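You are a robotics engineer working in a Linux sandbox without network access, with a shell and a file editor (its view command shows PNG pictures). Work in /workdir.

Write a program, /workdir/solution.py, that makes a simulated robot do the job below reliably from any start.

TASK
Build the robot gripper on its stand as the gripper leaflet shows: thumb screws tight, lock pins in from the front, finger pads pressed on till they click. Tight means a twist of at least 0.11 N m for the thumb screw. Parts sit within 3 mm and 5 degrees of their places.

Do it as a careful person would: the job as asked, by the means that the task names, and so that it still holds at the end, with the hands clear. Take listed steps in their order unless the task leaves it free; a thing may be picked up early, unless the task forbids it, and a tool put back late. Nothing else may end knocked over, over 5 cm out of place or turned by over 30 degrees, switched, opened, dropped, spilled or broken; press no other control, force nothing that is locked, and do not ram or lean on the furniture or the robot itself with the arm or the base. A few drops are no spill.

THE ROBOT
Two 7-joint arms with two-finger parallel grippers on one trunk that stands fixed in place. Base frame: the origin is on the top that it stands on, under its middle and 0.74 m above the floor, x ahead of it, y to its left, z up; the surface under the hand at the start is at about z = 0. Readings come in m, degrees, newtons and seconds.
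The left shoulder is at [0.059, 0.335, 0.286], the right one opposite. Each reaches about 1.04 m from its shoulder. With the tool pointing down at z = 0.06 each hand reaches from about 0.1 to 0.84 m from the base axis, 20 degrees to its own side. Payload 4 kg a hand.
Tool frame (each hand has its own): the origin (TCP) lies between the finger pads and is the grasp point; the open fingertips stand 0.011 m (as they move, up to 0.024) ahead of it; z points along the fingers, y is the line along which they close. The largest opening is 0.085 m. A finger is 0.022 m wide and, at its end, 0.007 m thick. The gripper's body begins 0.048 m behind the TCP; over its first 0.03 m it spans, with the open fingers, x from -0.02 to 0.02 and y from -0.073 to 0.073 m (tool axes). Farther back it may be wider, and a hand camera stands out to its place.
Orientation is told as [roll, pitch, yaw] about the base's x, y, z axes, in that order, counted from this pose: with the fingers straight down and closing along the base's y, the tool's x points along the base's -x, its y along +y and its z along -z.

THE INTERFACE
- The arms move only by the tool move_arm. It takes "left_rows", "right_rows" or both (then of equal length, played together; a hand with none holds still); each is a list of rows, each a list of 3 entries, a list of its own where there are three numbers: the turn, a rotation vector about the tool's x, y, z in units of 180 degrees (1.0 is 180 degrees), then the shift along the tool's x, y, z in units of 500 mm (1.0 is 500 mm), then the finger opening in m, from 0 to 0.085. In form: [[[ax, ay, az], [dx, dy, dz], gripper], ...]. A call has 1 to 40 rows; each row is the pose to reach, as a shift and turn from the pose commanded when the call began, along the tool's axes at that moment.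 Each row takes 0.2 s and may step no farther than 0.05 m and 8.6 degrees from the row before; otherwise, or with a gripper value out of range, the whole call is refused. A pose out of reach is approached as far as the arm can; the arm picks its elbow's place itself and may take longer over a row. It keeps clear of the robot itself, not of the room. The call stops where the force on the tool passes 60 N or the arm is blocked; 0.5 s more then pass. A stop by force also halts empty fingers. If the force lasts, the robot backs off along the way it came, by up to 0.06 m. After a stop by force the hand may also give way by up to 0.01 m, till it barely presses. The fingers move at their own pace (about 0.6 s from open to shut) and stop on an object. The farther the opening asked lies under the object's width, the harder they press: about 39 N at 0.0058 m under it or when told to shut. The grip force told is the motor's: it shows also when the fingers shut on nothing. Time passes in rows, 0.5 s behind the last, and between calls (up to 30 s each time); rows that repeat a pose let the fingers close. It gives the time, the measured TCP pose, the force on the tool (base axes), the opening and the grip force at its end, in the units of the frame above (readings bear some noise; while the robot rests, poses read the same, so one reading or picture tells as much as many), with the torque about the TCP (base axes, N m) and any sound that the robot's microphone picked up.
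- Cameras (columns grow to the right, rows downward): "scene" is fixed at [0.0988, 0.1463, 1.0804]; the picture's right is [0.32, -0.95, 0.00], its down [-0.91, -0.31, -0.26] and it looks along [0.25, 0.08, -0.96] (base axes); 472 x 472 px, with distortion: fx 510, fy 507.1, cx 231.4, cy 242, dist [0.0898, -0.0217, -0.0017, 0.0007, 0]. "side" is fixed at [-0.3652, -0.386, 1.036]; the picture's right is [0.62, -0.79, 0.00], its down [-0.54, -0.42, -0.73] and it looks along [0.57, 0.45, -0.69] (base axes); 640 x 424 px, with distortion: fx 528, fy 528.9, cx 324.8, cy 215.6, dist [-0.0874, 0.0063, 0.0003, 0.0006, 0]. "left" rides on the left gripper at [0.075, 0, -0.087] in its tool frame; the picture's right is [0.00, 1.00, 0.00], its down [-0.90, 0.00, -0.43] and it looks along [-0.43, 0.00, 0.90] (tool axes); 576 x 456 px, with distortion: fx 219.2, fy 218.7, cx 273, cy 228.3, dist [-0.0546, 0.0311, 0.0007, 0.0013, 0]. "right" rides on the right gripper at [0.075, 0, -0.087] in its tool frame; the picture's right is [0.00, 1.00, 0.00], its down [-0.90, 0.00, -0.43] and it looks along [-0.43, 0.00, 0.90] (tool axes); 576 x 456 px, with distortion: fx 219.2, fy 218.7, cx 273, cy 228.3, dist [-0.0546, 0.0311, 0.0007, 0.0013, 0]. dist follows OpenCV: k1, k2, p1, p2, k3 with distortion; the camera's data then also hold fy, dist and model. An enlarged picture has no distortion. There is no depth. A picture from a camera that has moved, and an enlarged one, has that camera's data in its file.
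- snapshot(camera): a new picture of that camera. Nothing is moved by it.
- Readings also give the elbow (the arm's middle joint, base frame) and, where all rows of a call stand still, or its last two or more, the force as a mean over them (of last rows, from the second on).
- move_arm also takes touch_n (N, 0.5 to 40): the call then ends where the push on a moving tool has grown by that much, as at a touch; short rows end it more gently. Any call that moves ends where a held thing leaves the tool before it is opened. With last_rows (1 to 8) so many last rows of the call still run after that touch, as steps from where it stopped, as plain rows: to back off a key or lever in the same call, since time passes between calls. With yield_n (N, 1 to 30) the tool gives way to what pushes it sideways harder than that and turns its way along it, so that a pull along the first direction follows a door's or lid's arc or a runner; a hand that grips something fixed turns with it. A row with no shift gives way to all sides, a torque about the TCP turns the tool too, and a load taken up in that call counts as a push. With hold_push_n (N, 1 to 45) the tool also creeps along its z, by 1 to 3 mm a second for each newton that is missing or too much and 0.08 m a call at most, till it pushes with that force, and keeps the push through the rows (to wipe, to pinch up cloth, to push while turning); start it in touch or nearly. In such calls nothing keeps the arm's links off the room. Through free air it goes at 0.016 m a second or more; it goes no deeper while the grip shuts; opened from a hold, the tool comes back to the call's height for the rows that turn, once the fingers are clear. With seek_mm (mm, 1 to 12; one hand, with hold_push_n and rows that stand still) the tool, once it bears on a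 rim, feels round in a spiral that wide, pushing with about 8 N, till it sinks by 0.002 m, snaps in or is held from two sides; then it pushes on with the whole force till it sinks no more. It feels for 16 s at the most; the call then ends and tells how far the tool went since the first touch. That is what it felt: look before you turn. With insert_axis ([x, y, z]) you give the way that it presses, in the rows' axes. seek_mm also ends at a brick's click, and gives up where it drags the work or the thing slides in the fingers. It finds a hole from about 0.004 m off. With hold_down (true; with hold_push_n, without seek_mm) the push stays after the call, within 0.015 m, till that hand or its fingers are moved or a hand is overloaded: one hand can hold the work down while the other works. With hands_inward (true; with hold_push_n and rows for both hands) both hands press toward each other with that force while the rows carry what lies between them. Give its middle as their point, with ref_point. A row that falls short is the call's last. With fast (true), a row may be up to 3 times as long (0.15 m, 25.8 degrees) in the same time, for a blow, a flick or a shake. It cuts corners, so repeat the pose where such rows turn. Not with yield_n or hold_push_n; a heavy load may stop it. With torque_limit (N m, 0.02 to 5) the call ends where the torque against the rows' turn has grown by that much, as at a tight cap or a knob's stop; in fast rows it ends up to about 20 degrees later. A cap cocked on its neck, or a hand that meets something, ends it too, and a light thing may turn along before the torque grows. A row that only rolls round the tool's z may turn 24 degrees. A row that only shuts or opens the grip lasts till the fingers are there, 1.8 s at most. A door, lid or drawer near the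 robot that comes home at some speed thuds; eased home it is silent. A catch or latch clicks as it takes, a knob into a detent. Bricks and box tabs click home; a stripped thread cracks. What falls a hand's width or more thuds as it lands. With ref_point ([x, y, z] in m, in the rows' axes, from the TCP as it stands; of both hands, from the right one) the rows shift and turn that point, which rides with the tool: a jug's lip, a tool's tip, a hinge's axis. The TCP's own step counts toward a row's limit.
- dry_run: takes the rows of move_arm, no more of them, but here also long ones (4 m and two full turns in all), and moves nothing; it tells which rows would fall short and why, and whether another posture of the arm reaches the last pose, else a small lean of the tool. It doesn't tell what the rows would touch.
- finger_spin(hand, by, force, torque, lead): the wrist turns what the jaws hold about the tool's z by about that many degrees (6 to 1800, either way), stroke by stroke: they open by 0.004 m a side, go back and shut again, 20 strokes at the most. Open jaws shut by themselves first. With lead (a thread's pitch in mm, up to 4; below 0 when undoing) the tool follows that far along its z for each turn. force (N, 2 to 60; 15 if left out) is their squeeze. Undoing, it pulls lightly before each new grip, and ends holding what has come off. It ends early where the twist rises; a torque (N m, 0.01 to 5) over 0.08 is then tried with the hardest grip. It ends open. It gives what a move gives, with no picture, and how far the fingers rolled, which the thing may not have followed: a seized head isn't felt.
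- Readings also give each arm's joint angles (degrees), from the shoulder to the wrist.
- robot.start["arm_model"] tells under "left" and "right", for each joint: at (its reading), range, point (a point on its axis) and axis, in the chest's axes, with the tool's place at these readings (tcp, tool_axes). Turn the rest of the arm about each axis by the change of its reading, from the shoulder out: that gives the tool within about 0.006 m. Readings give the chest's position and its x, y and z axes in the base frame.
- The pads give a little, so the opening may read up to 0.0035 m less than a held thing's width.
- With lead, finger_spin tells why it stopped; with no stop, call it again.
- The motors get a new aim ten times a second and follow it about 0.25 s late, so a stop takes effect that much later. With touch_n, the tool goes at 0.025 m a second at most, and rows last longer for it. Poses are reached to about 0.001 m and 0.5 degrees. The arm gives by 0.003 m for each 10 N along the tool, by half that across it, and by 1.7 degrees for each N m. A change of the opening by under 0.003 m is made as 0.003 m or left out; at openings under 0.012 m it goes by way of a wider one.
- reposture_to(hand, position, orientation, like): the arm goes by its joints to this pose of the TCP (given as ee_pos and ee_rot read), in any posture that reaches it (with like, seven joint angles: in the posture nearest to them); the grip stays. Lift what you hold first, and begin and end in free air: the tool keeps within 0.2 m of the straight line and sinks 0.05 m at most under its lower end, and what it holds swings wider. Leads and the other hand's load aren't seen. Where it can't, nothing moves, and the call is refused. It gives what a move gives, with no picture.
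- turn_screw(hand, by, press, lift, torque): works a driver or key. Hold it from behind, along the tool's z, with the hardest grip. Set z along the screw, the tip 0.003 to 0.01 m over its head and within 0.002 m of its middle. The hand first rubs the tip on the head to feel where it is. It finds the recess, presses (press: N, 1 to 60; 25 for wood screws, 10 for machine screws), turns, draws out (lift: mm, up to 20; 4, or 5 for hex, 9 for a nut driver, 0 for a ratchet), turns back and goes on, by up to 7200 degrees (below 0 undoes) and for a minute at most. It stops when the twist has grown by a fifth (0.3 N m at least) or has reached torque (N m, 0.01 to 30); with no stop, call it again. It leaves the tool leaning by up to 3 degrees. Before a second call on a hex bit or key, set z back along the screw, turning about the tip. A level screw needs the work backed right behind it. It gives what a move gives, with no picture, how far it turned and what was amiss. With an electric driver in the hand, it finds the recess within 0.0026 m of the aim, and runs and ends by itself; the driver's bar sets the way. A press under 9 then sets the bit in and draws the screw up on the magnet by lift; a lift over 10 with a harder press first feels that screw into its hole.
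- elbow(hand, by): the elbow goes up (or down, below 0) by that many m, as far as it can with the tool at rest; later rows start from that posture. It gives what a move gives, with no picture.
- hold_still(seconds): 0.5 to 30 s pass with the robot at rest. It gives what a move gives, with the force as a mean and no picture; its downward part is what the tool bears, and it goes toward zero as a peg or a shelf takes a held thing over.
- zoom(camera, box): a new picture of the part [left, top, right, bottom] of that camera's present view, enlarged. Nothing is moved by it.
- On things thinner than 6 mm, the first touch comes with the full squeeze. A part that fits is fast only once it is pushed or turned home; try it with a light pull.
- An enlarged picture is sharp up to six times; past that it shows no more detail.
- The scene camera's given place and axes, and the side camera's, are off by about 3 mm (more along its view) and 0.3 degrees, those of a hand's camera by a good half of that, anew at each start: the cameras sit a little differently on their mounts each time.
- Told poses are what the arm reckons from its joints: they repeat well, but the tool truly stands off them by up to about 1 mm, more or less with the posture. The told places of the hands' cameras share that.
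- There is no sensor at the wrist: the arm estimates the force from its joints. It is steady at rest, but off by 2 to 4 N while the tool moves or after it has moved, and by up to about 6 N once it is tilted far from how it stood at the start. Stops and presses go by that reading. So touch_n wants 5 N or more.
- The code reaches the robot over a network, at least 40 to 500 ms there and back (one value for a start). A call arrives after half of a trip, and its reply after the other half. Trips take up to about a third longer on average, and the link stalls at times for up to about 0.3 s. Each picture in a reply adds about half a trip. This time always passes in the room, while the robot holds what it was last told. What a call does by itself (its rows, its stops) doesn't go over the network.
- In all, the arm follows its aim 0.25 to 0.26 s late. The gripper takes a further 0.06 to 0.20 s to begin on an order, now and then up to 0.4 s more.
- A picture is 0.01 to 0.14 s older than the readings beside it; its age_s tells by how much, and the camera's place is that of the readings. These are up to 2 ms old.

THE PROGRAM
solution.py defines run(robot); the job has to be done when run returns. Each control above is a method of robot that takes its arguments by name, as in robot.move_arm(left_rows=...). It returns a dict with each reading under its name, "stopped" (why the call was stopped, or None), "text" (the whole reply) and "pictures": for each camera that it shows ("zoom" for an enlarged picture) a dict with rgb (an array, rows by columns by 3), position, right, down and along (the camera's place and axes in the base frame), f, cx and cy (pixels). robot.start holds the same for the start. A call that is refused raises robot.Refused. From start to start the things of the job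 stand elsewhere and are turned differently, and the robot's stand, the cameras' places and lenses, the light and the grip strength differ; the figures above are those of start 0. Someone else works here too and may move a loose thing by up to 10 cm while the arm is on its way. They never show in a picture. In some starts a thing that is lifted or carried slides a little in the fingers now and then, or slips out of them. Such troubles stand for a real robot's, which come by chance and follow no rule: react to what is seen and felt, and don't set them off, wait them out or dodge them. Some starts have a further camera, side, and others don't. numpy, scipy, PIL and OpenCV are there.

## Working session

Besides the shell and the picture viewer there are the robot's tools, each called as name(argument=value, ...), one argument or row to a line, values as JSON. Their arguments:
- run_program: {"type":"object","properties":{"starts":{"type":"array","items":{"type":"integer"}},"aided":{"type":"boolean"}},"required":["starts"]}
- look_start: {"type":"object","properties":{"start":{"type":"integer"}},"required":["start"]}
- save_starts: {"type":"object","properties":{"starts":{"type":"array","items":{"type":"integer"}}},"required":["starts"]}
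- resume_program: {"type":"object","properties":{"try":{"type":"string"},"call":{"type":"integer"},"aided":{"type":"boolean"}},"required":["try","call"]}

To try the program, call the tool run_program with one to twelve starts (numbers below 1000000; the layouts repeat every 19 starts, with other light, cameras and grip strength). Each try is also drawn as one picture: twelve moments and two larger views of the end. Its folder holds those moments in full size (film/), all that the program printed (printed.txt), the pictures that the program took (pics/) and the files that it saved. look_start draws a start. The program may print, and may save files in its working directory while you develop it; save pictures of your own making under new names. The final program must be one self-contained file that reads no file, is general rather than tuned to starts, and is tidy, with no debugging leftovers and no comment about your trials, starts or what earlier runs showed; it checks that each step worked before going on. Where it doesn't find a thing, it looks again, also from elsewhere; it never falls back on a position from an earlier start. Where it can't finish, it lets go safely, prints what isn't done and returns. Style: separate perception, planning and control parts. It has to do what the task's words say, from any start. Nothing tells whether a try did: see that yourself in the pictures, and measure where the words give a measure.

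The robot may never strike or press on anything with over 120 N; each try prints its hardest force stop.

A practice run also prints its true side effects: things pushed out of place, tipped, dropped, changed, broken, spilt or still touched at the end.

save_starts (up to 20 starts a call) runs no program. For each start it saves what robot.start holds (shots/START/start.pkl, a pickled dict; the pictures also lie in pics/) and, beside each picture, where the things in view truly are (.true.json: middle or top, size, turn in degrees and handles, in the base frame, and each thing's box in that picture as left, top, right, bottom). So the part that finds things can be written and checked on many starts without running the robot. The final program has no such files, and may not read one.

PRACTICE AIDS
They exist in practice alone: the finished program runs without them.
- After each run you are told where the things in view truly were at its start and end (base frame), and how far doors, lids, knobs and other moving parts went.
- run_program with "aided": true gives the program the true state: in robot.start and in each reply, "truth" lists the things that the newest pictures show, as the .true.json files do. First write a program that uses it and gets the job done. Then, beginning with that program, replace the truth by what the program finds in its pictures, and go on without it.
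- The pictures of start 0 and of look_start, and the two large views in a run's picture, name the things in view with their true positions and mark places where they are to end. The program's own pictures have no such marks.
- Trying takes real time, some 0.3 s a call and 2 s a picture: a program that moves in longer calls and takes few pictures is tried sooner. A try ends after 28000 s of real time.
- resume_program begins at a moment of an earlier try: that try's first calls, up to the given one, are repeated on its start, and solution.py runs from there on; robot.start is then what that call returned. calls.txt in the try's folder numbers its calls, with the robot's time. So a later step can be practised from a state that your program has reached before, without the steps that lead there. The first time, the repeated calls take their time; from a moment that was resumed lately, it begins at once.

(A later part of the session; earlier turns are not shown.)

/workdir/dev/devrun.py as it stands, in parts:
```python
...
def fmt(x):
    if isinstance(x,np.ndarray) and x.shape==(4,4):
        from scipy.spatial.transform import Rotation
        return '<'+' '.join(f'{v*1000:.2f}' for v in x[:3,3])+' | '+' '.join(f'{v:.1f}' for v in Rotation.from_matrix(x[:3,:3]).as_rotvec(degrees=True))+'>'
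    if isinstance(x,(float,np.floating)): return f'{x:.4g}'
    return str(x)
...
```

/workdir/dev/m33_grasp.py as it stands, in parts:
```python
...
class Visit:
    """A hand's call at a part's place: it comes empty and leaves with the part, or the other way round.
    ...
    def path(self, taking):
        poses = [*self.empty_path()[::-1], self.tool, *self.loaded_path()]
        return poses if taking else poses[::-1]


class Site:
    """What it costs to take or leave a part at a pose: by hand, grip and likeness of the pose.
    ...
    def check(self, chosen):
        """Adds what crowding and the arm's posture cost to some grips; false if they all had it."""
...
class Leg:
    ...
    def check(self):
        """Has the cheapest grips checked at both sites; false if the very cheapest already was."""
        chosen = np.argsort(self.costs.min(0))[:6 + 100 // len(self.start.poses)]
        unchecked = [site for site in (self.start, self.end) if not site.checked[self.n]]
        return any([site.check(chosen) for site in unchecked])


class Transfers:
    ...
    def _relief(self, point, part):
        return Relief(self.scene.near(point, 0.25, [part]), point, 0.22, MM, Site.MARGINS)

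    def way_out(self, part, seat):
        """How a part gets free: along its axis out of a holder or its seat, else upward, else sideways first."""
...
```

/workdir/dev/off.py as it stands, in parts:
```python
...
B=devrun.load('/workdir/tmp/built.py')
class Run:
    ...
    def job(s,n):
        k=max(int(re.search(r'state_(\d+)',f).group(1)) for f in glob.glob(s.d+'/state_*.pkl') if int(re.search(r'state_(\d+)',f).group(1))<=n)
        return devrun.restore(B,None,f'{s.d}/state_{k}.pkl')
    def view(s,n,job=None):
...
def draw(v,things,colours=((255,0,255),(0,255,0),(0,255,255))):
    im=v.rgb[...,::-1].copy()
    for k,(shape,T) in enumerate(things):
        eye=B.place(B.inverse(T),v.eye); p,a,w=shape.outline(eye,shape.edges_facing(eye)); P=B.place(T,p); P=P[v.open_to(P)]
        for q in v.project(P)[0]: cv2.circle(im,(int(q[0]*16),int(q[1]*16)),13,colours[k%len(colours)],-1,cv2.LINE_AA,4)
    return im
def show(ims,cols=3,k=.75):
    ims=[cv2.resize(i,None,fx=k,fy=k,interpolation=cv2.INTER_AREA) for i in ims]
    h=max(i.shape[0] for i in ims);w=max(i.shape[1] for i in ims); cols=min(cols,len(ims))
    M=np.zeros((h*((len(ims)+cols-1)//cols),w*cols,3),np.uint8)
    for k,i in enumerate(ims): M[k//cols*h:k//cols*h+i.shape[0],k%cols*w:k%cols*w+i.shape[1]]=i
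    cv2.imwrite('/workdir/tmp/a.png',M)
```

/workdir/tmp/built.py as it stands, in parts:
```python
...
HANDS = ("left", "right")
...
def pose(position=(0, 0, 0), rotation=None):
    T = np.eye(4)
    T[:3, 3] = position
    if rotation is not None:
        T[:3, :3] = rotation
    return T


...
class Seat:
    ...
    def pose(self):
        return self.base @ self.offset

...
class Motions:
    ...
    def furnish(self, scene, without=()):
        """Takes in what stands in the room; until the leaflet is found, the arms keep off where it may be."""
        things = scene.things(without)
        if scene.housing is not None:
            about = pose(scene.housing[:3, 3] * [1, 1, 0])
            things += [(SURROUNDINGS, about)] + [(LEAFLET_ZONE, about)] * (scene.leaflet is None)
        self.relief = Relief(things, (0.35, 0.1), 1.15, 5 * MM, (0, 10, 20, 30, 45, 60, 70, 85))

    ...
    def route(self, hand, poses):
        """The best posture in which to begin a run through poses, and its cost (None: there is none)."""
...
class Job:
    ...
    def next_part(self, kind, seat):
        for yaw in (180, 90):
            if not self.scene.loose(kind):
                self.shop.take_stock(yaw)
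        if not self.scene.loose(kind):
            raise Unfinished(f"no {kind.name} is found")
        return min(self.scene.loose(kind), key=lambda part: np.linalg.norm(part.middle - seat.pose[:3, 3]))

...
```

```bash
cd /workdir; grep -n '^!!\|^==\|found\|board' runs/044_start2013/log.txt | cut -c1-170 | sed -n '16,90p'
```

```text
75:==== pinion 0 (state_59) cpu 129
76:== plan pinion left w=14.0 tilt 1>0 to=seat grip <0.00 0.00 38.99 | 127.3 127.3 0.0> 4.7s
133:==== rack 0 (state_94) cpu 141
134:== plan rack left w=11.9 tilt 8>7 to=seat grip <0.00 -2.57 44.16 | -123.7 -123.7 -7.6> 1.7s
191:==== rack 1 (state_128) cpu 149
192:== plan rack right w=11.9 tilt 16>15 to=seat grip <0.00 -15.98 44.25 | -119.3 119.3 15.7> 2.1s
254:==== cover 0 (state_167) cpu 158
255:== plan cover left w=54.0 tilt 0>0 to=seat grip <0.00 0.00 18.91 | 0.0 180.0 0.0> 2.0s
282:!! Trying again: the left arm was stopped on its way (stopped (left hand): the held thing left the tool; the commanded pose is now the measured one).
283:!! Looking again: the cover has slipped out of the fingers.
290:  * board 0.7793 <0.94 0.25 -0.01 | -0.0 0.0 -0.1> (np.float64(0.0005724900617817295), np.float64(0.13705011974509776))
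297:  * found cover 0.8738 <341.56 -207.27 14.77 | -2.5 8.4 152.4>
298:== plan cover left w=54.0 tilt 6>4 to=seat grip <37.27 0.00 20.30 | -0.0 -176.0 -0.0> 2.4s
364:==== thumb screw 0 (state_234) cpu 179
365:== plan thumb screw left w=19.9 tilt 4>4 to=seat grip <0.00 -1.08 44.26 | -125.2 -125.2 -4.4> 1.4s
445:==== thumb screw 1 (state_286) cpu 189
446:== plan thumb screw left w=19.9 tilt 0>0 to=seat grip <0.00 0.00 42.35 | 127.3 -127.3 0.0> 0.9s
529:==== finger 0 (state_340) cpu 198
530:== plan finger left w=18.8 tilt 3>0 to=seat grip <11.50 0.00 55.39 | 0.0 180.0 0.0> 1.9s
537:!! Looking again: the finger isn't where it was.
544:  * board 0.8939 <-0.06 -0.16 -0.01 | -0.0 -0.0 0.0> (np.float64(8.526598425367923e-05), np.float64(0.034801130424508483))
551:  * found finger 0.783 <373.85 -133.99 28.42 | -65.7 103.4 -74.1>
552:!! Looking again: the finger can't be gripped as it seems to lie.
559:  * found finger 0.7549 <373.71 -133.74 28.36 | -65.1 103.4 -74.0>
560:!! Looking again: the finger can't be gripped as it seems to lie.
573:  * found finger 0.8153 <373.45 -134.22 28.58 | -66.1 103.4 -74.0>
574:!! Looking again: the finger can't be gripped as it seems to lie.
699:  * found finger 0.5134 <218.06 -105.45 84.00 | -56.0 -69.5 -81.5>
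700:== plan finger right w=18.8 tilt 58>22 to=seat grip <15.15 0.00 52.03 | -176.7 -0.0 34.3> 0.9s
709:!! Looking again: the finger isn't where it was.
837:  * found finger 0.804 <374.01 -133.83 28.61 | -66.2 103.4 -73.9>
838:!! Looking again: the finger can't be gripped as it seems to lie.
876:#660 reposture_to REFUSED it found no way there; nothing moved {'position': [0.408, -0.211, 0.194], 'orientation': [-3.282, -11.786, -91.285], 'like': [26.287, 21.238
978:  * found finger 0.5039 <217.92 -3.57 53.78 | 54.2 57.9 -74.9>
979:!! Looking again: the finger can't be gripped as it seems to lie.
1116:== plan finger right w=18.8 tilt 0>0 to=seat grip <11.50 0.00 55.39 | 0.0 180.0 0.0> 0.5s
1179:==== finger 1 (state_926) cpu 2232
1321:!! Giving up: no finger is found (Unfinished).
1325:!! Not done: finger, lock pin, lock pin, finger pad, finger pad, sensor, sensor, wrist camera.
```

View /workdir/runs/044_start2013/film.png

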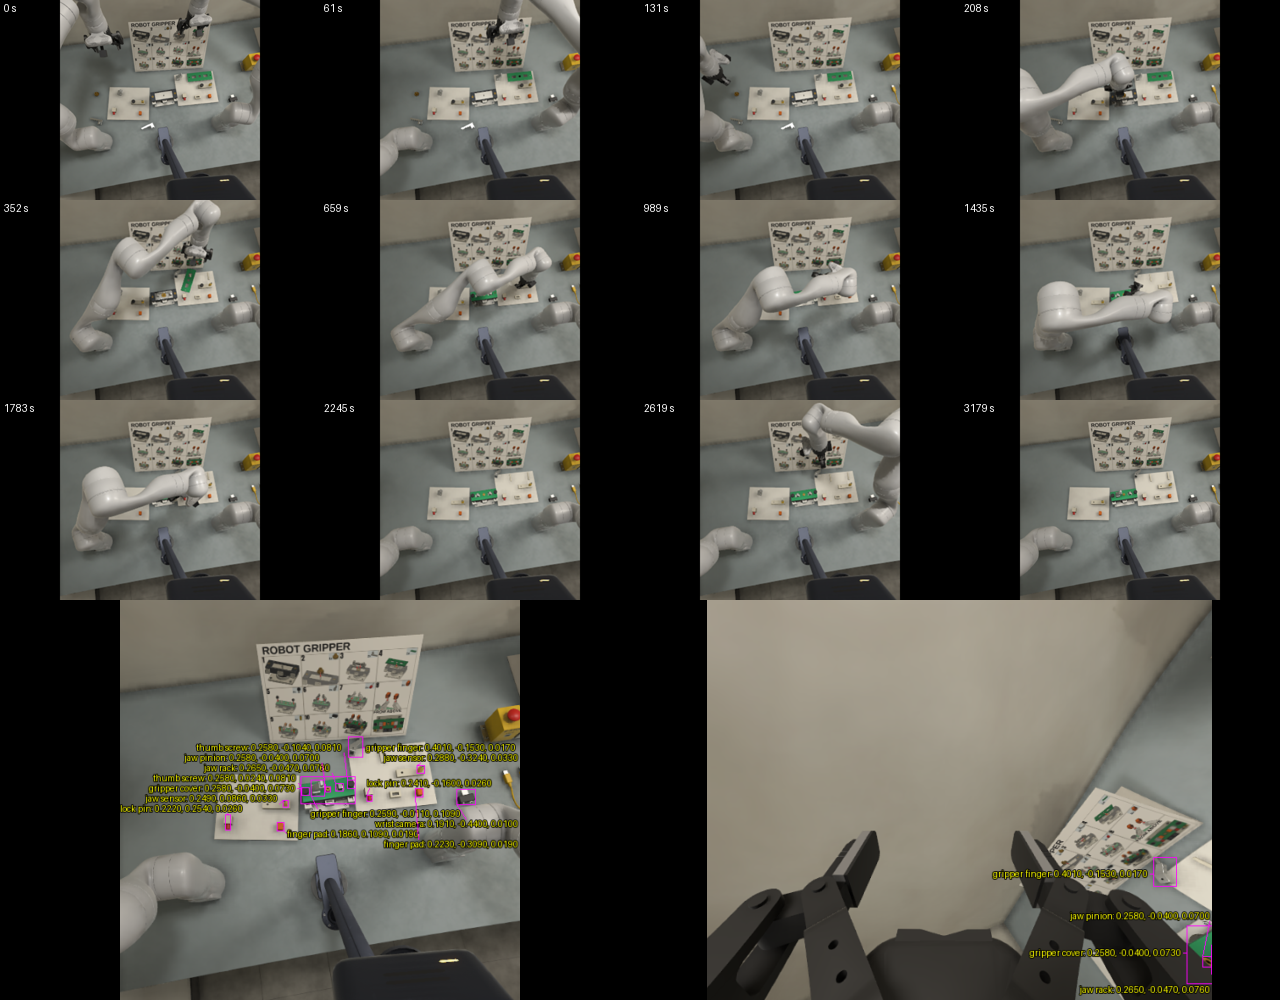

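```bash
cd /workdir; sed -n 530,560p runs/044_start2013/log.txt | cut -c1-150; cat dev/m31_room.py
```

```text
== plan finger left w=18.8 tilt 3>0 to=seat grip <11.50 0.00 55.39 | 0.0 180.0 0.0> 1.9s
#341 repo l   > 362.8 -156.0 219.8 | 2.5 -1.2 -91.1 F 0.0 0.0 0.0 w85.1 q=[59, 38, 1, 68, 1, 71, -148] 
#342 move l n1 d0.0 g30  > 362.7 -156.1 219.6 | 2.5 -1.2 -91.1 F 0.1 0.0 0.0 w29.6  
#343 zoom
  . finger n=1 e=0.09 p=1.00 s=0.99 by <1.31 -1.99 -0.02 | -0.6 -0.8 0.4>
  . finger n=1 e=0.08 p=1.00 s=1.00 by <0.23 0.11 0.00 | -0.0 -0.0 -0.1>
  . finger n=1 e=0.09 p=1.00 s=1.00 by <0.14 -0.16 -0.01 | -0.3 -0.1 0.0>
!! Looking again: the finger isn't where it was.
#344 repo l   > 163.0 -195.3 254.0 | -18.7 16.2 116.0 F 1.8 -0.1 -0.6 w29.6 q=[91, 29, -2, 83, 28, 66, -42] 
#345 move l n1 d0.0 g85  > 163.0 -195.4 254.2 | -18.7 16.2 116.0 F 1.8 -0.1 -0.6 w85.1  
#346 zoom
#347 repo l   > 276.5 -181.5 280.6 | 11.7 -8.1 -151.4 F 1.4 0.6 0.9 w85.1 q=[63, 26, 1, 79, -9, 63, -89] 
#348 move l n1 d0.0 g85  > 276.3 -181.5 280.7 | 11.7 -8.1 -151.4 F 1.4 0.6 0.8 w85.1  
#349 zoom
  * board 0.8939 <-0.06 -0.16 -0.01 | -0.0 -0.0 0.0> (np.float64(8.526598425367923e-05), np.float64(0.034801130424508483))
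#350 repo l   > 224.2 -160.9 276.8 | -17.0 19.4 146.4 F 1.3 0.4 -0.7 w85.1 q=[86, 30, -1, 77, 26, 77, -63] 
#351 move l n1 d0.0 g85  > 224.0 -160.9 277.2 | -17.0 19.4 146.5 F 1.2 0.4 -0.9 w85.1  
#352 zoom
#353 repo l   > 321.2 -81.4 301.8 | 16.5 -3.4 -150.9 F 0.9 0.7 0.5 w85.1 q=[56, 14, 2, 94, -7, 56, -80] 
#354 move l n1 d0.0 g85  > 321.0 -81.4 301.7 | 16.5 -3.4 -150.9 F 1.1 0.5 0.2 w85.1  
#355 zoom
  * found finger 0.783 <373.85 -133.99 28.42 | -65.7 103.4 -74.1>
!! Looking again: the finger can't be gripped as it seems to lie.
#356 repo l   > 260.8 -164.7 277.4 | -17.6 18.5 146.3 F 1.3 1.1 -0.7 w85.1 q=[82, 32, -1, 74, 26, 77, -58] 
#357 move l n1 d0.0 g85  > 260.8 -164.7 277.5 | -17.5 18.5 146.4 F 1.2 1.0 -0.6 w85.1  
#358 zoom
#359 repo l   > 352.6 -81.3 300.6 | 16.8 -2.9 -150.5 F 1.3 -0.3 -1.4 w85.1 q=[52, 16, 2, 91, -7, 57, -78] 
#360 move l n1 d0.0 g85  > 352.3 -81.7 300.7 | 16.8 -2.8 -150.6 F 1.3 -0.4 -1.5 w85.1  
#361 zoom
  * found finger 0.7549 <373.71 -133.74 28.36 | -65.1 103.4 -74.0>
!! Looking again: the finger can't be gripped as it seems to lie.
from m22_scene import *
from m30_kin import *
# ---8<---
class Trouble(Exception):
    """A step didn't work out; the job looks again and tries anew."""


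class Lost(Trouble):
    """A part isn't where it was thought to be."""

    def __init__(self, part, how):
        super().__init__(f"the {part.kind.name} {how}")
        self.part = part


class Unfinished(Exception):
    """The job can't be finished."""


class Relief:
    """The top surface of things over a square of the bench, grown by each of some margins (mm)."""

    def __init__(self, things, middle, half, cell, margins):
        self.low, self.cell, self.size = np.asarray(middle[:2]) - half, cell, int(2 * half / cell) + 1
        self.margins = np.r_[-1, margins] * MM
        top = np.zeros((self.size, self.size), np.float32)
        for shape, T in things:
            for solid in shape.solids:
                self._draw(top, solid, T)
        reaches = np.round(self.margins[1:] / cell).astype(int)
        self.layers = np.stack([cv2.dilate(top, cv2.getStructuringElement(cv2.MORPH_ELLIPSE, (2 * n + 1,) * 2))
                                + np.float32(margin) for n, margin in zip(reaches, self.margins[1:])], -1)

    def _draw(self, top, solid, T):
        corners = (place(T, solid.corners)[:, :2] - self.low) / self.cell
        first, last = np.clip([corners.min(0), corners.max(0) + 2], 0, self.size).astype(int)
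        if (last > first).all():
            normals = solid.planes[:, :3] @ T[:3, :3].T
            offsets = solid.planes[:, 3] - normals @ T[:3, 3] - 0.4 * self.cell * np.hypot(*normals.T[:2])
            spots = np.moveaxis(np.mgrid[first[0]:last[0], first[1]:last[1]], 0, -1) * self.cell + self.low
            slopes = np.where(np.abs(normals[:, 2]) < 1e-6, 1e-6, normals[:, 2])
            heights = -(spots @ normals[:, :2].T + offsets) / slopes
            upper, lower = heights[..., slopes > 0].min(-1), heights[..., slopes < 0].max(-1)
            part = top[first[0]:last[0], first[1]:last[1]]
            part[:] = np.maximum(part, np.where(upper > lower, upper, 0))

    def gap(self, points):
        """The widest margin that each point keeps (below zero: it is inside a thing)."""
        cells = np.clip((points[..., :2] - self.low) / self.cell + 0.5, 0, self.size - 1).astype(int)
        return self.margins[(points[..., 2:] > self.layers[cells[..., 0], cells[..., 1]]).sum(-1)]


def surface_points(solids, spacing):
    """Points on the edges and faces of solids, about a spacing (mm) apart."""
    points = np.vstack([np.vstack([s.ridges(spacing * MM)[:, :3], s.skin(spacing * MM)[0]]) for s in solids])
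    return points[np.unique(np.round(points / (spacing * MM)), axis=0, return_index=True)[1]]


@functools.lru_cache(maxsize=64)
def hand_points(millimetres, coarse=False):
    """Points on a hand with that opening, and the margin that each has to keep."""
    opening = millimetres * MM
    links = linkage_solids(opening)
    groups = [(pad_solids(opening, 0) + links[:2], 3, 0), (links[2:], 7, 2), (palm_solids(), 16, 7)]
    clouds = [surface_points(solids, 25 if coarse else spacing) for solids, spacing, _ in groups]
    return np.vstack(clouds), np.repeat([margin * MM for *_, margin in groups], [len(c) for c in clouds])


def carried(poses, points):
    """The points as each of many poses places them."""
    return points @ poses[:, :3, :3].swapaxes(1, 2) + poses[:, None, :3, 3]


def robot_stand(shoulders):
    """The robot's own fixed parts: the columns under the shoulders and the camera mast between them."""
    pole = np.vstack([lathe((50, 100), sides=8), lathe((50, 650), at=(-170, 0), sides=8)])
    return Shape([Solid(rod(130, (0, z + 45), (x, y)), "white") for x, y, z in np.array(shoulders) / MM]
                 + [Solid(rod(100, (0, 30)), "dark"), Solid(block((-110, 72), 62, (0, 117)), "dark"),
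                    Solid(pole, "dark")])


def surroundings():
    """The bounds of the workplace about the stand: walls behind and to the left, other work to the right."""
    return Shape([Solid(block((400, 1500), 3000, (0, 2000)), "white"),
                  Solid(block(3000, (600, 1500), (0, 2000)), "white"),
                  Solid(block(3000, (-1500, -560), (0, 200)), "white")])


SURROUNDINGS = surroundings()
LEAFLET_ZONE = Shape([Solid(block((130, 400), 760, (0, 270)), "white")])
```

```bash
cd /workdir; cat dev/m32_motion.py; cat dev/m41_hands.py
```

```text
from m31_room import *
# ---8<---
CRUISE, OVER_LOOSE_PARTS = 0.22, 0.09
NOMINAL_MOUNT = pose((0.075, 0, -0.0874), turn(Z, 90) @ turn(X, -25.5))
NO_LOAD = np.zeros((0, 3))


class Motions:
    """Plans how the arms get about in a room; while one works, the other waits high up."""

    WAITING = np.array([0.0, -20, 0, 60, 0, 75, 0])
    LINK, ENOUGH = 0.05, 0.01

    def __init__(self, start):
        chest = pose(start["chest position"], np.array(start["chest axes"]).T)
        self.arms = {hand: Kinematics(start["arm_model"][hand], chest) for hand in HANDS}
        self.stand = robot_stand([arm.shoulder for arm in self.arms.values()])
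        self.waiting = {hand: self.links(other_hand(hand), self.WAITING)[0] for hand in HANDS}
        self.furnish(Scene(self.stand))

    def furnish(self, scene, without=()):
        """Takes in what stands in the room; until the leaflet is found, the arms keep off where it may be."""
        things = scene.things(without)
        if scene.housing is not None:
            about = pose(scene.housing[:3, 3] * [1, 1, 0])
            things += [(SURROUNDINGS, about)] + [(LEAFLET_ZONE, about)] * (scene.leaflet is None)
        self.relief = Relief(things, (0.35, 0.1), 1.15, 5 * MM, (0, 10, 20, 30, 45, 60, 70, 85))

    def links(self, hand, postures):
        """Points along the middle of an arm, from above its shoulder to its fingers."""
        joints, _, tools = self.arms[hand].forward(postures)
        knots = np.concatenate([joints[:, [1, 3, 5]], tools[:, None, :3, 3]], 1)
        stops = np.r_[0.5:1:0.125, 1:2:0.125, 2:3.01:0.125]
        return np.einsum("sk,nkc->nsc", np.maximum(0, 1 - np.abs(stops[:, None] - np.arange(4))), knots)

    def arm_gap(self, hand, postures):
        """How clear each posture keeps the arm of the room, of the other arm and of the space behind."""
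        links = self.links(hand, postures)
        other = np.linalg.norm(links[:, :, None] - self.waiting[hand], axis=-1).min((1, 2)) - 0.15
        return np.min([self.relief.gap(links[:, :-4]).min(1) - self.LINK, other, links[..., 0].min(1) + 0.22], 0)

    def hand_gap(self, tools, opening, load=NO_LOAD):
        points = np.vstack([hand_points(round(opening / MM), True)[0], load])
        return self.relief.gap(carried(tools, points)).min(1)

    def carrying_height(self, T, opening, load):
        """The least height at which a hand that rises from a pose has its load well clear of everything."""
        lowest = place(T, np.vstack([hand_points(round(opening / MM), True)[0], load]))[:, 2].min()
        heights = np.arange(T[2, 3] + max(0.0, OVER_LOOSE_PARTS - lowest), CRUISE, 0.02)
        return next((z for z in heights if self.hand_gap(cruising(T, z)[None], opening, load)[0] >= 0.03), CRUISE)

    def allows(self, hand, posture, T, opening, load):
        """Whether a hand can go from a posture to a pose close by and be clear there."""
        q, reached = self.arms[hand].track([posture], T[None], 5)
        return reached[0] and self.arms[hand].margin(q)[0] > 2 and min(
            self.arm_gap(hand, q)[0], self.hand_gap(T[None], opening, load)[0] - 0.005) >= 0

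    def strain(self, hand, tools):
        """A quick and lenient guess at the cost of the arm's posture for each pose of the tool."""
        arm = self.arms[hand]
        margin = arm.margin(wrap(arm.elbow_up(tools)))
        return np.where(margin < -4, np.inf, self._posture_cost(margin)).min(1, initial=np.inf)

    @staticmethod
    def _posture_cost(margin):
        return np.abs(Kinematics.SWIVELS) / 60 + np.maximum(0, 20 - margin) / 8

    def route(self, hand, poses):
        """The best posture in which to begin a run through poses, and its cost (None: there is none)."""
        arm = self.arms[hand]
        first, reached = (values[0] for values in arm.postures(poses[:1]))
        q, margin, gap = first, arm.margin(first), self.arm_gap(hand, first)
        for T in poses[1:]:
            if not (reached & (margin > 4)).any():
                return None
            q, fine = arm.track(q, np.tile(T, (len(q), 1, 1)), 4)
            reached, margin = reached & fine, np.minimum(margin, arm.margin(q))
            gap = np.minimum(gap, self.arm_gap(hand, q))
        cost = self._posture_cost(margin) + np.maximum(0, 0.03 - gap) / 0.02
        cost[~reached | (margin < 4) | (gap < self.ENOUGH - 1e-6)] = np.inf
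        best = np.argmin(cost)
        return (first[best], cost[best]) if cost[best] < np.inf else None

    def _raised(self, hand, q, height):
        arm = self.arms[hand]
        for _ in range(3):
            lifted, reached = arm.track([q], shifted(arm.forward(q)[2][0], Z * height / 3)[None], 4)
            q = lifted[0] if reached[0] and arm.margin(lifted)[0] > 0 else q
        return q

    @staticmethod
    def sweep(a, b):
        return np.linspace(a, b, 2 + int(np.abs(b - a).max() / 4))

    def _stages(self, hand, a, b):
        """The way between two postures, cut into stretches in which the tool goes nearly straight."""
        path = self.arms[hand].forward(self.sweep(a, b))[2][:, :3, 3]
        straight = np.linspace(path[0], path[-1], len(path))
        if np.linalg.norm(path - straight, axis=1).max() < 0.14 and path[:, 2].min() > straight[:, 2].min() - 0.03:
            return [b]
        return self._stages(hand, a, (a + b) / 2) + self._stages(hand, (a + b) / 2, b)

    def _usual_ways(self, hand, start, end):
        yield [start, end]
        for height in (0.05, 0.12, 0.3):
            up, over, down = (self._raised(hand, q, height) for q in (start, (start + end) / 2, end))
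            yield from ([start, *stops, end] for stops in ([over], [up], [down], [up, down]))
        middle = np.r_[self.WAITING[:6], (start[6] + end[6]) / 2]
        yield from ([start, middle, end], [start, up, middle, down, end])

    def _detour(self, hand, start, end, clear):
        """A clear way between two postures, found by growing a tree at random from each (None: none is found)."""
        rng, trees = np.random.default_rng(0), ([[start]], [[end]])
        for n in range(2000):
            way, onward = (tree[rng.integers(len(tree))] for tree in (trees[n % 2], trees[1 - n % 2]))
            q = way[-1] + rng.normal(0, 12, 7)
            if self.arms[hand].margin(q) > 2 and clear([way[-1], q]):
                trees[n % 2].append([*way, q])
                if clear([q, onward[-1]]):
                    return [*way, q, *onward[::-1]][::-1 if n % 2 else 1]
        return None

    def transit(self, hand, start, end, opening, load=NO_LOAD):
        """Postures that lead from one posture to another, clear of everything."""
        def gap(way):
            postures = np.vstack([self.sweep(a, b) for a, b in itertools.pairwise(way)])
            tools = self.arms[hand].forward(postures)[2]
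            return np.minimum(self.arm_gap(hand, postures), self.hand_gap(tools, opening, load) - 0.01).min()

        at_ends = min(gap([start, start]), gap([end, end]))
        for wanted in (0.02, 0.01, 0.0):
            def clear(way):
                return gap(way) >= min(wanted, at_ends) - 1e-6

            way = next(filter(clear, self._usual_ways(hand, start, end)), None)
            if way is None and wanted < 0.02:
                way = self._detour(hand, start, end, clear)
            if way:
                return [q for a, b in itertools.pairwise(way) for q in self._stages(hand, a, b)]
        raise Trouble("no clear way for the arm")

    def reach(self, postures, tools):
        """The hand, pose and posture that suit best for coming down to any one of some poses."""
        routes = [(hand, T, self.route(hand, [cruising(T), T])) for hand in postures for T in tools]
        rated = [(route[1] + np.abs(route[0] - postures[hand]).max() / 60, hand, T, route[0])
                 for hand, T, route in routes if route]
        if not rated:
            raise Trouble("no arm reaches there")
        return min(rated, key=lambda option: option[0])[1:]

    def viewpoint(self, postures, point, sight, distance):
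        """A hand, pose and posture from which its camera sees a point along a line of sight.

        postures holds the present posture of each hand that may do it.
        """
        sight, options = unit(sight), []
        level = Rotation.align_vectors([sight], [TOOL_DOWN @ turn(Y, -8) @ Z])[0].as_matrix() @ TOOL_DOWN
        for roll in range(0, 360, 30):
            R = turn(sight, roll) @ level
            T = pose(point - distance * sight - R @ NOMINAL_MOUNT[:3, 3], R)
            if self.hand_gap(T[None], 0.085)[0] >= 0.03:
                options += [(hand, T, self.route(hand, [T])) for hand in postures]
        rated = [(route[1] + np.abs(route[0] - postures[hand]).max() / 60 + angle(T[:3, 2], -Z) / 20,
                  hand, T, route[0]) for hand, T, route in options if route]
        return min(rated, key=lambda option: option[0])[1:] if rated else None

    def station(self, hands, spot, yaw):
        """A hand, pose and posture from which its camera overlooks the bench about a spot."""
        for height, flip, hand in itertools.product((0.45, 0.39), (0, 180), hands):
            R = turn(Z, yaw + flip) @ TOOL_DOWN
            T = pose(np.r_[spot, height] + 0.055 * R[:, 0] - R @ NOMINAL_MOUNT[:3, 3], R)
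            route = self.route(hand, [T]) if self.hand_gap(T[None], 0.085)[0] >= 0.02 else None
            if route:
                return hand, T, route[0]
        return None


def cruising(T, height=CRUISE):
    return shifted(T, Z * max(0.0, height - T[2, 3]))


def other_hand(hand):
    return HANDS[1 - HANDS.index(hand)]
from m40_arm import *
# ---8<---
SEAT_FRAME = Shape([Solid(block(60, 60, (-10, 30)), "steel")])
ASSEMBLY_FRAME = Shape([Solid(np.vstack([block(148, (-48, 27), (-33, 25)), block(56, 20, (70, 78))]), "steel")])


class Workshop:
    """Both arms at the bench: getting about, and looking for things."""

    SURVEY = [(0.135, 0.38), (-0.115, 0.38), (-0.115, 0.14), (0.135, 0.14),
              (0.135, -0.1), (-0.115, -0.1), (-0.115, -0.34), (0.135, -0.34)]
    TILES = [(117 + 152 * i, 10 + 120 * j, 277 + 152 * i, 136 + 120 * j) for i in (0, 1) for j in (0, 1)]

    def __init__(self, robot):
        self.arms = {hand: Arm(robot, hand) for hand in HANDS}
        self.motions = Motions(robot.start)
        self.scene = Scene(self.motions.stand)
        self.in_use = HANDS[0]

    @property
    def postures(self):
        return {hand: arm.posture for hand, arm in self.arms.items()}

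    def travel(self, arm, posture, T=None, load=NO_LOAD):
        """Takes an arm to a posture; a stretch that the robot won't go by its joints is gone in rows."""
        joints = self.motions.arms[arm.hand]
        stages = [arm.posture, *self.motions.transit(arm.hand, arm.posture, posture, arm.width, load)]
        for start, end in itertools.pairwise(stages):
            *way, last = joints.forward(Motions.sweep(start, end))[2][1:]
            last = T if T is not None and end is stages[-1] else last
            if not arm.reposture(last, end):
                arm.move(*way, last)
                arm.reposture(last, end)

    def park(self, arm):
        waiting = np.r_[Motions.WAITING[:6], np.clip(arm.posture[6], -150, 150)]
        if np.abs(waiting - arm.posture).max() > 8:
            self.travel(arm, waiting)

    def lift_hands(self):
        """Opens each hand that is down at the work a little, and draws it back and up."""
        for arm in self.arms.values():
            if arm.pose[2, 3] < CRUISE - 0.01:
                arm.set_opening(max(arm.opening, arm.width + 0.005 * (arm.opening < arm.width - 0.002)))
                back = arm.aim @ pose((0, 0, -Visit.BACK))
                arm.try_move(back, cruising(back), step=0.02)

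    def bring(self, hand, T, posture, load=NO_LOAD):
        """Takes a hand to a pose, once the other is out of the way."""
        self.park(self.arms[other_hand(hand)])
        self.travel(self.arms[hand], posture, T, load)
        self.in_use = hand
        return self.arms[hand]

    def find_stand(self):
        """Looks for the housing from where the hands are, then from higher up and to both sides."""
        for arm in self.arms.values():
            arm.calibrate()
        for yaw in (0, 25, -50):
            overheads = []
            for arm in self.arms.values():
                if yaw:
                    arm.move(pose(arm.pose[:3, 3] + 0.04 * Z, turn(Z, yaw) @ arm.pose[:3, :3]))
                overheads.append(Overhead([arm.view((x, 20, x + 300, 257)) for x in (0, 276)], 2 * MM))
            self.scene.find_housing(overheads)
            if self.scene.housing is not None:
                return
        raise Trouble("the housing on its stand isn't found")

    def survey(self, yaw=0):
        """Pictures of the whole workplace from above, in groups that share an eye."""
        self.motions.furnish(self.scene)
        groups = []
        for offset in self.SURVEY:
            station = self.motions.station(HANDS if offset[1] > 0 else HANDS[::-1],
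                                           self.scene.housing[:2, 3] + offset, yaw)
            if station:
                arm = self.bring(*station)
                arm.set_opening(Arm.WIDEST)
                groups.append([arm.view(tile) for tile in self.TILES])
        return groups

    def look_round(self, point, radius, cell=MM):
        """Overheads of a place from two sides."""
        self.motions.furnish(self.scene)
        toward = heading(point - [0.05, 0, 0])
        rim = point + radius * np.array([X, Y, -X, -Y])
        sights = [turn(Z, toward + yaw) @ [np.sin(lean), 0, -np.cos(lean)]
                  for lean in (0.35, 0.15) for yaw in (50, -70, 170, -10, 110, -130)]
        overheads = []
        for sight in sights:
            found = self.motions.viewpoint(self.postures, point, sight, max(0.26, 2.4 * radius))
            if found:
                arm = self.bring(*found)
                arm.set_opening(Arm.WIDEST)
                overheads.append(Overhead([arm.view(arm.box_round(rim, 0.01))], cell))
            if len(overheads) == 2:
                break
        return overheads

    def look_at_assembly(self):
        """Two pictures of the housing from its front, with the jaws measured in them."""
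        self.motions.furnish(self.scene)
        point, views = place(self.scene.housing, (0, -0.01, 0.012)), []
        for sides in ((35, 55, 15, 80, 110), (-35, -55, -15, -80, -110)):
            sights = (self.scene.housing[:3, :3] @ turn(Z, yaw) @ turn(X, lean) @ -Z for lean in (35, 22) for yaw in sides)
            found = next(filter(None, (self.motions.viewpoint(self.postures, point, sight, 0.25) for sight in sights)), None)
            if found:
                arm = self.bring(*found)
                arm.set_opening(Arm.WIDEST)
                views.append(self.scene.anchored(arm.view_of(ASSEMBLY_FRAME, self.scene.housing)))
        if not views:
            raise Trouble("no hand can look at the housing")
        self.scene.measure_jaws(views)
        return views

    def find_near(self, kind, point, radius):
        """Looks closely for missing parts of a kind about a point; gives the doubtful finds."""
        overheads = self.look_round(np.r_[point[:2], 0.02], radius + kind.shape.radius)
        area = point[:2], np.full(2, radius)
        return self.scene.find_loose(kind, overheads, area, 3 if radius < 0.05 else 2) if overheads else []

    def find_on_housing(self, kind):
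        """Looks for missing parts of a kind in their seats and lying on the housing; gives the doubtful finds."""
        self.scene.find_in_seats(kind, self.look_at_assembly())
        point = self.scene.housing[:3, 3]
        overheads = self.look_round(point, 0.08 + kind.shape.radius) if self.scene.missing(kind) else []
        area = point[:2], np.array([0.045, 0.08])
        return self.scene.find_loose(kind, overheads, area, 3, True) if overheads else []

    def follow_up(self, kind, leads):
        """Looks closely at the best leads; gives the finds that remain doubtful."""
        doubtful = []
        for lead in leads[:3]:
            if self.scene.missing(kind) and lead.score > 0.22:
                doubtful += self.find_near(kind, place(lead.pose, kind.shape.middle), 0.025)
        return doubtful

    def take_stock(self, yaw=0, earlier=None):
        """Surveys the bench and looks for all that is still missing; earlier holds doubtful finds by kind."""
        groups = self.survey(yaw)
        self.scene.find_fixtures([Overhead(views, 3 * MM) for views in groups])
        overheads = [Overhead(views, MM) for views in groups]
        self.scene.find_in_holders(overheads)
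        leads = {kind: self.scene.find_loose(kind, overheads, self.scene.area)
                 for kind in (COVER, PAD, SENSOR, PIN, PINION, CAMERA, FINGER, RACK, SCREW)}
        for kind in leads:
            self.scene.accept(kind, self.follow_up(kind, leads[kind]) + (earlier or {}).get(kind, []), 0.48)

    def find_again(self, part):
        """Forgets where a part was and looks for it: about that place, at the housing, then on the whole bench."""
        kind, point, doubtful = part.kind, part.middle, []
        self.scene.forget(part)
        board = self.scene.board_under(point)
        if board is not None:
            self.scene.follow_board(board, self.look_round(self.scene.boards[board][:3, 3], BOARD.radius, 2 * MM))
        places = [lambda: self.follow_up(kind, self.find_near(kind, point, 0.12)), lambda: self.find_on_housing(kind)]
        for look in places[::-1] if np.linalg.norm((point - self.scene.housing[:3, 3])[:2]) < 0.07 else places:
            doubtful += look() if self.scene.missing(kind) else []
        if self.scene.missing(kind):
            self.take_stock(180, {kind: doubtful})
```

```bash
cd /workdir; cat > tmp/t6.py <<'E'
import sys; sys.path.insert(0,'/workdir/dev')
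from off import *
import time
r=Run('044_start2013'); job=r.job(340); sc=job.scene
seat=sc.seat(B.FINGER,0); part=job.next_part(B.FINGER,seat)
part.pose=B.pose(np.array([373.85,-133.99,28.42])/1000,B.Rotation.from_rotvec([-65.7,103.4,-74.1],degrees=True).as_matrix())
print(part.pose.round(3),part.middle, 'leaflet',fmt(sc.leaflet),'housing',fmt(sc.housing))
tr=job.transfers; tr.motions.furnish(sc)
st=B.Site(part.kind,part.pose,tr._relief(part.middle,part),tr.way_out(part,seat),tr.TAKING,tr.motions)
print('way',st.way, 'finite before',np.isfinite(st.cost).any((0,2)).sum(),len(st.cost[0]))
st0=B.Site(part.kind,part.pose,tr._relief(part.middle,part),tr.way_out(part,seat),tr.TAKING,None)
st0.check(np.arange(len(st.cost[0]))); print('crowding only',np.isfinite(st0.cost).any((0,2)).sum())
st.check(np.arange(len(st.cost[0]))); ok=np.isfinite(st.cost).any(2); print('with strain',ok.sum(1))
for h in (0,1):
    ns=np.flatnonzero(ok[h]); ns=ns[np.argsort((st.cost[h].min(1)+st.grips.costs)[ns])]
    seen=set()
    for n in ns:
        key=st.grips.tools[n,:3,:3].round(3).tobytes()
        if key in seen: continue
        seen.add(key)
        T=part.pose@st.grips.tools[n]; c=st.cost[h,n].min()
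        v=B.Visit(B.HANDS[h],part.pose,st.grips.tools[n],st.grips.widths[n],0.03,st.way)
        print(h,n,round(c,1),round(st.grips.widths[n]*1e3,1),'dir',T[:3,2].round(2),'cam',T[:3,0].round(2),tr.motions.route(v.hand,v.path(True)) is not None)
        if len(seen)>12: break
v=r.view(352,job); v2=r.view(355,job)
show([draw(x,[(part.kind.shape,part.pose),(B.LEAFLET,sc.leaflet)]) for x in (v,v2)],2,1.2)
E
python tmp/t6.py; grep -n "def leaflet_shape" -A16 dev/m11_parts.py;  grep -n "LEAFLET\b" dev/m11_parts.py dev/m12_kinds.py
```

```text
[[-0.421 -0.286  0.86   0.374]
 [-0.907  0.139 -0.398 -0.134]
 [-0.005 -0.948 -0.318  0.028]
 [ 0.     0.     0.     1.   ]] [ 0.401  -0.1523  0.0175] leaflet <435.09 -100.38 -0.00 | 0.0 -0.0 -95.6> housing <257.13 -39.39 70.00 | -0.0 0.0 -90.0>
way [[0.   0.   0.02]] finite before 192 8012
crowding only 0
with strain [0 0]
34:def leaflet_shape(*profile):
35-    """The leaflet, or a part of it, from its side's corners: origin in the middle of its front foot."""
36-    return Shape([Solid([(x, y, z) for x in (-210, 210) for y, z in profile], "white")], 6.0)
37-
38-
39-def pinion_shape():
40-    tooth = np.array([(r, side * width / 2, z) for r, width in ((9.3, 3.0), (11.5, 3.3), (13.7, 1.1))
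41-                      for side in (-1, 1) for z in (0, 11)])
42-    return Shape([Solid(rod(19.3, (0, 11)), "brass"),
43-                  *[Solid(tooth @ turn(Z, a).T, "brass") for a in range(0, 360, 30)],
44-                  Solid(lathe((14, 11), (14, 23.3), (12.6, 24)), "brass"),
45-                  Solid(rod(6.4, (0, 24)), "hole")])
46-
47-
48-def rack_shape():
49-    """A rack: origin under its post, the bar along x."""
50-    tooth = np.array([(side * width / 2, y, z) for width, y in ((5.2, -14.6), (1.3, -10.3))
dev/m12_kinds.py:85:LEAFLET = leaflet_shape((0, 0), (134, 265), (193, 0))
```

View /workdir/tmp/a.png

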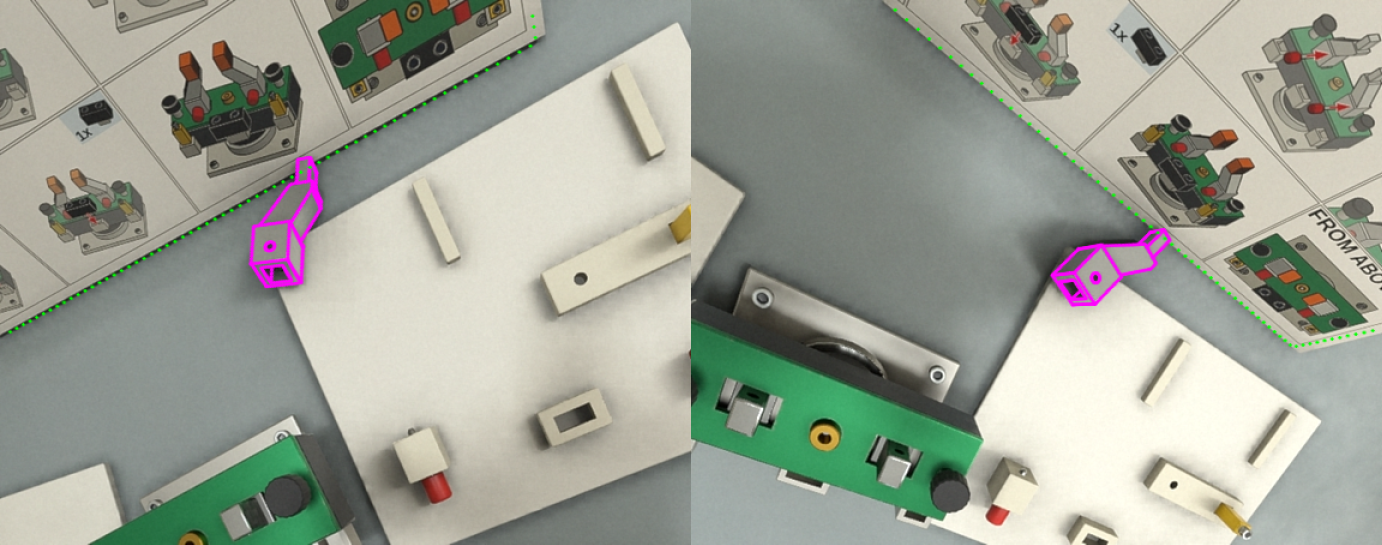

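```bash
cd /workdir; sed -n 1,122p dev/m12_kinds.py; sed -n 48,71p dev/m11_parts.py; sed -n 91,112p dev/m11_parts.py
```

```text
from m11_parts import *
# ---8<---
class Kind:
    """A kind of part: its shape, where it may be gripped and where it belongs.

    Every part goes in along its own -z. turns: how many times it matches itself round z.
    pinches: (box in mm, closing axis, cost). seats: its places, seen from the housing.
    host: the kind that receives it. travel: how far it goes in (mm). push: the force for that.
    falls: the last bit of that way (mm), which it may go by its weight; snaps: the bit that takes the force.
    """

    def __init__(self, name, shape, turns, pinches, seats, host, travel, push, falls=0, snaps=0):
        self.name, self.shape, self.turns, self.pinches, self.seats = name, shape, turns, pinches, seats
        self.host, self.travel, self.push, self.falls, self.snaps = host, travel * MM, push, falls * MM, snaps * MM
        self.likenesses = np.array([pose(rotation=turn(Z, 360 * n / turns)) for n in range(turns)])

    def rests(self):
        """The ways it can lie on a flat top: (its up direction, the angle at which it tips), upright first."""
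        low, high = self.shape.corners.min(0), self.shape.corners.max(0)
        cloud = low + (high - low) * np.random.default_rng(0).random((20000, 3))
        weight = cloud[self.shape.filled(cloud)].mean(0) * ([0, 0, 1] if self.turns > 1 else 1)
        planes, found = Solid(self.shape.corners / MM, "steel").planes, []
        heights = -(planes[:, :3] @ weight + planes[:, 3])
        for normal, height in zip(planes[:, :3], heights):
            lean = planes[:, :3] @ normal
            room = (heights - height * lean) / np.sqrt(np.maximum(1 - lean ** 2, 1e-12))
            tips = np.degrees(np.arctan2(room[lean < 0.9999].min(), height))
            if tips > 2 and all(angle(S[:3, :3] @ -normal, up) > 12 for S in self.likenesses for up, _ in found):
                found.append((-normal, tips))
        return sorted(found, key=lambda rest: (rest[0][2] < 0.99, -rest[1]))

    @property
    def steady_rests(self):
        """The rests in which it can be left, the most upright first."""
        return sorted((rest for rest in self.rests if rest[1] > 6), key=lambda rest: -round(rest[0][2], 1))

    def ways_to_lie(self):
        """Up directions in three groups: the usual ones, the other steady ones, and all the rest."""
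        usual = [up for up, tips in self.rests
                 if self.turns > 2 or tips > 0.9 * max(t for _, t in self.rests) or (up[2] > 0.99 and tips > 10)]
        ups = [*usual, *[up for up, _ in self.rests if all(up is not other for other in usual)]]
        for up in directions(70):
            if all(angle(S[:3, :3] @ up, other) > 14 for S in self.likenesses for other in ups):
                ups.append(up)
        return usual, ups[len(usual):len(self.rests)], ups[len(self.rests):]

    def levelled(self, T, within=4):
        """The pose turned to lie exactly in one of the steady ways, if it nearly does."""
        ups = [T[:3, :3] @ S[:3, :3] @ up for up, _ in self.rests for S in self.likenesses]
        up, middle = max(ups, key=lambda v: v[2]), place(T, self.shape.middle)
        spin = Rotation.align_vectors([Z], [up])[0].as_matrix()
        return pose(middle + spin @ (T[:3, 3] - middle), spin @ T[:3, :3]) if angle(up, Z) < within else None

    def lying(self, up, yaw=0.0, at=(0, 0, 0)):
        """Its pose when it lies with that direction up, its middle over a point of the top."""
        R = turn(Z, yaw) @ Rotation.align_vectors([Z], [up])[0].as_matrix()
        middle = R @ self.shape.middle
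        return pose(np.array(at) - [middle[0], middle[1], (self.shape.corners @ R.T)[:, 2].min()], R)

    def load(self, T):
        """A few points on its surface, for a pose."""
        return place(T, self.shape.skin[::10, :3])

    def most_like(self, T, other):
        """The one of a pose's likenesses that is turned least from another pose."""
        if self.turns >= 24:
            x = T[:3, :3].T @ other[:3, 0]
            return T @ pose(rotation=turn(Z, heading(x)))
        return min(T @ self.likenesses, key=lambda S: apart(S, other)[1])


def seat(x, y, z, yaw=0):
    return pose(np.array([x, y, z]) * MM, turn(Z, yaw))


def seat_pair(x, y, z):
    """A seat on the left and its mirror image, turned by half a turn."""
    return [seat(-x, y, z), seat(x, y, z, 180)]


HOUSING, BOARD, CRADLE = housing_shape(), board_shape(), cradle_shape()
HOLDERS = Shape(BOARD.pieces[1:])
LEAFLET = leaflet_shape((0, 0), (134, 265), (193, 0))
LOWEST_PANELS = leaflet_shape((0, 0), (45.5, 90), (46.5, 90), (1, 0))
HOUSING_TOP, BOARD_TOP = 0.07, 0.008

PINION = Kind("pinion", pinion_shape(), 12,
              [((14, 3, (11, 23.3)), 0, 0), ((27, 3, (0, 11)), 0, 2)],
              [seat(0, 0, -11.8)], None, 12.5, 8)
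RACK = Kind("rack", rack_shape(), 1,
            [((11.9, 15, (11.5, 35)), 0, 0), ((11, 15.9, (11.5, 35)), 1, 0.5), ((17.8, (-8, 7.9), (0, 11.5)), 0, 3)],
            seat_pair(35, 0, -11.8), None, 12, 8)
COVER = Kind("cover", cover_shape(), 2,
             [(((x - 11, x + 11), 54, (0, 4.8)), 1, abs(x) / 40) for x in (0, -30, 30)],
             [seat(0, 0, 0)], None, 24, 8, 6)
SCREW = Kind("thumb screw", screw_shape(), 24,
             [((19.9, 3, (23, 34.5)), 0, 0), ((11, 3, (11.5, 21.5)), 0, 1.5)],
             seat_pair(64, 0, -6.2), COVER, 11, 5, 5)
FINGER = Kind("finger", finger_shape(), 1,
              [(((2, 21), 18.8, (36, 50)), 1, 0), (((11, 18.9), 13, (50.2, 67.5)), 0, 0.5),
               ((20, 25.8, (2, 23)), 1, 1)],
              seat_pair(35, 0, 6), RACK, 19, 10)
PIN = Kind("lock pin", pin_shape(), 24,
           [((12.8, 3, (1, 15)), 0, 0)],
           [seat(x, -12.4, 14.85) @ pose(rotation=turn(X, 90)) for x in (-35, 35)], FINGER, 27, 9, snaps=3)
PAD = Kind("finger pad", pad_shape(), 2,
           [((14.7, 18, (2, 20.5)), 0, 0), ((12, 20.9, (2, 20.5)), 1, 0.2)],
           seat_pair(20.05, 0, 55.8), FINGER, 18, 32, snaps=3)
SENSOR = Kind("sensor", sensor_shape(), 2,
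              [((12, 8, (20, 39)), 0, 0), ((10, 10, (20, 39)), 1, 0.3)],
              seat_pair(62, -32.9, -24), None, 15, 8)
CAMERA = Kind("wrist camera", camera_shape(), 1,
              [((43.7, 17, (2, 20)), 0, 0), ((40, 19.9, (2, 20)), 1, 0.5),
               ((17.9, (1.5, 8.5), (-15, -1)), 0, 1.5), *[((x, 17, (0, 22.2)), 2, 2) for x in ((-21, -10), (10, 21))]],
              [seat(0, -37.9, -9.8)], None, 16, 8)
STEPS = (PINION, RACK, COVER, SCREW, FINGER, PIN, PAD, SENSOR, CAMERA)
JAW_PARTS, PITCH_RADIUS, BACKLASH, FINGER_PLAY = (RACK, FINGER, PIN, PAD), 12 * MM, 0.9 * MM, 0.45 * MM
HOLDER_SEATS = {PIN: seat(-79, -58, 25.8) @ pose(rotation=turn(X, 90.9)), SCREW: seat(30, 4, 9.5),
                SENSOR: seat(82, 4, 8), COVER: seat(30, 68, 16)}
CRADLE_SEATS, CRADLE_SAG = [seat(0, -65, 24), seat(0, -55, 24, 180)], pose(-MM * Y, turn(X, 5))
def rack_shape():
    """A rack: origin under its post, the bar along x."""
    tooth = np.array([(side * width / 2, y, z) for width, y in ((5.2, -14.6), (1.3, -10.3))
                      for side in (-1, 1) for z in (0, 11.5)])
    return Shape([Solid(block((-8.9, 62.9), (-21.7, -14.6), (0, 11.5)), "steel", 0.3),
                  Solid(block((-8.9, 8.9), (-14.6, 7.9), (0, 11.5)), "steel", 0.3),
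                  *[Solid(tooth + (13 + 2 * np.pi * n) * X, "steel") for n in range(8)],
                  Solid(block(11.9, 15.9, (11.5, 35.8)), "steel", 0.8),
                  Solid(cross_rod(5.4, (-7.95, 7.95), (0, 26.7)), "hole")])


def cover_shape():
    pieces = [Solid(block(148, 54, (0, 4.8)), "green", 1.0), Solid(rod(14.35, (0, 4.8)), "hole")]
    for x in (-1, 1):
        pieces += [Solid(rod(6.4, (0, 4.8), (64 * x, 0)), "hole"),
                   Solid(block((22.65 * x, 47.3 * x), 16.6, (0, 4.8)), "hole")]
    return Shape(pieces, 2.0)


def screw_shape():
    return Shape([Solid(rod(5.8, (0, 11)), "steel"), Solid(rod(11, (11, 22.3)), "steel"),
                  Solid(lathe((18, 22.3), (19.9, 23.3), (19.9, 34), (18, 35)), "dark")], 1.0)


def sensor_shape():
    return Shape([Solid(block(12, 10, (0, 40)), "yellow", 1.2), Solid(rod(7.5, (40, 49)), "steel")], 1.0)


def camera_shape():
    """The wrist camera: origin under its body, the plug toward y."""
    return Shape([Solid(block(43.7, 19.9, (0, 21.8)), "dark", 1.8),
                  Solid(block(17.9, (1, 9), (-16, 0)), "steel", 0.5),
                  *[Solid(rod(12, (21.8, 22.6), (x, -0.2)), "steel") for x in (-12, 12)]])


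def fingertip(opening):
    """How far the fingertips stand ahead of the TCP."""
    return np.sqrt(0.0575 ** 2 - (opening / 2 - 0.0057) ** 2) - 0.033


def pad_solids(opening, rounding=5):
    """The hand's two pads, in the tool's frame, their corners rounded by some mm."""
    half, tip, a = opening / 2 / MM, fingertip(opening) / MM, np.radians(np.arange(0, 91, 15))
    rim = [(x * (11 + rounding * (np.cos(t) - 1)), tip + rounding * (np.sin(t) - 1)) for x in (-1, 1) for t in a]
    rim += [(-11, tip - 37.4), (11, tip - 37.4)]
    return [Solid([(x, side * (half + y), z) for x, z in rim for y in (0, 6.65)], "dark") for side in (-1, 1)]
```

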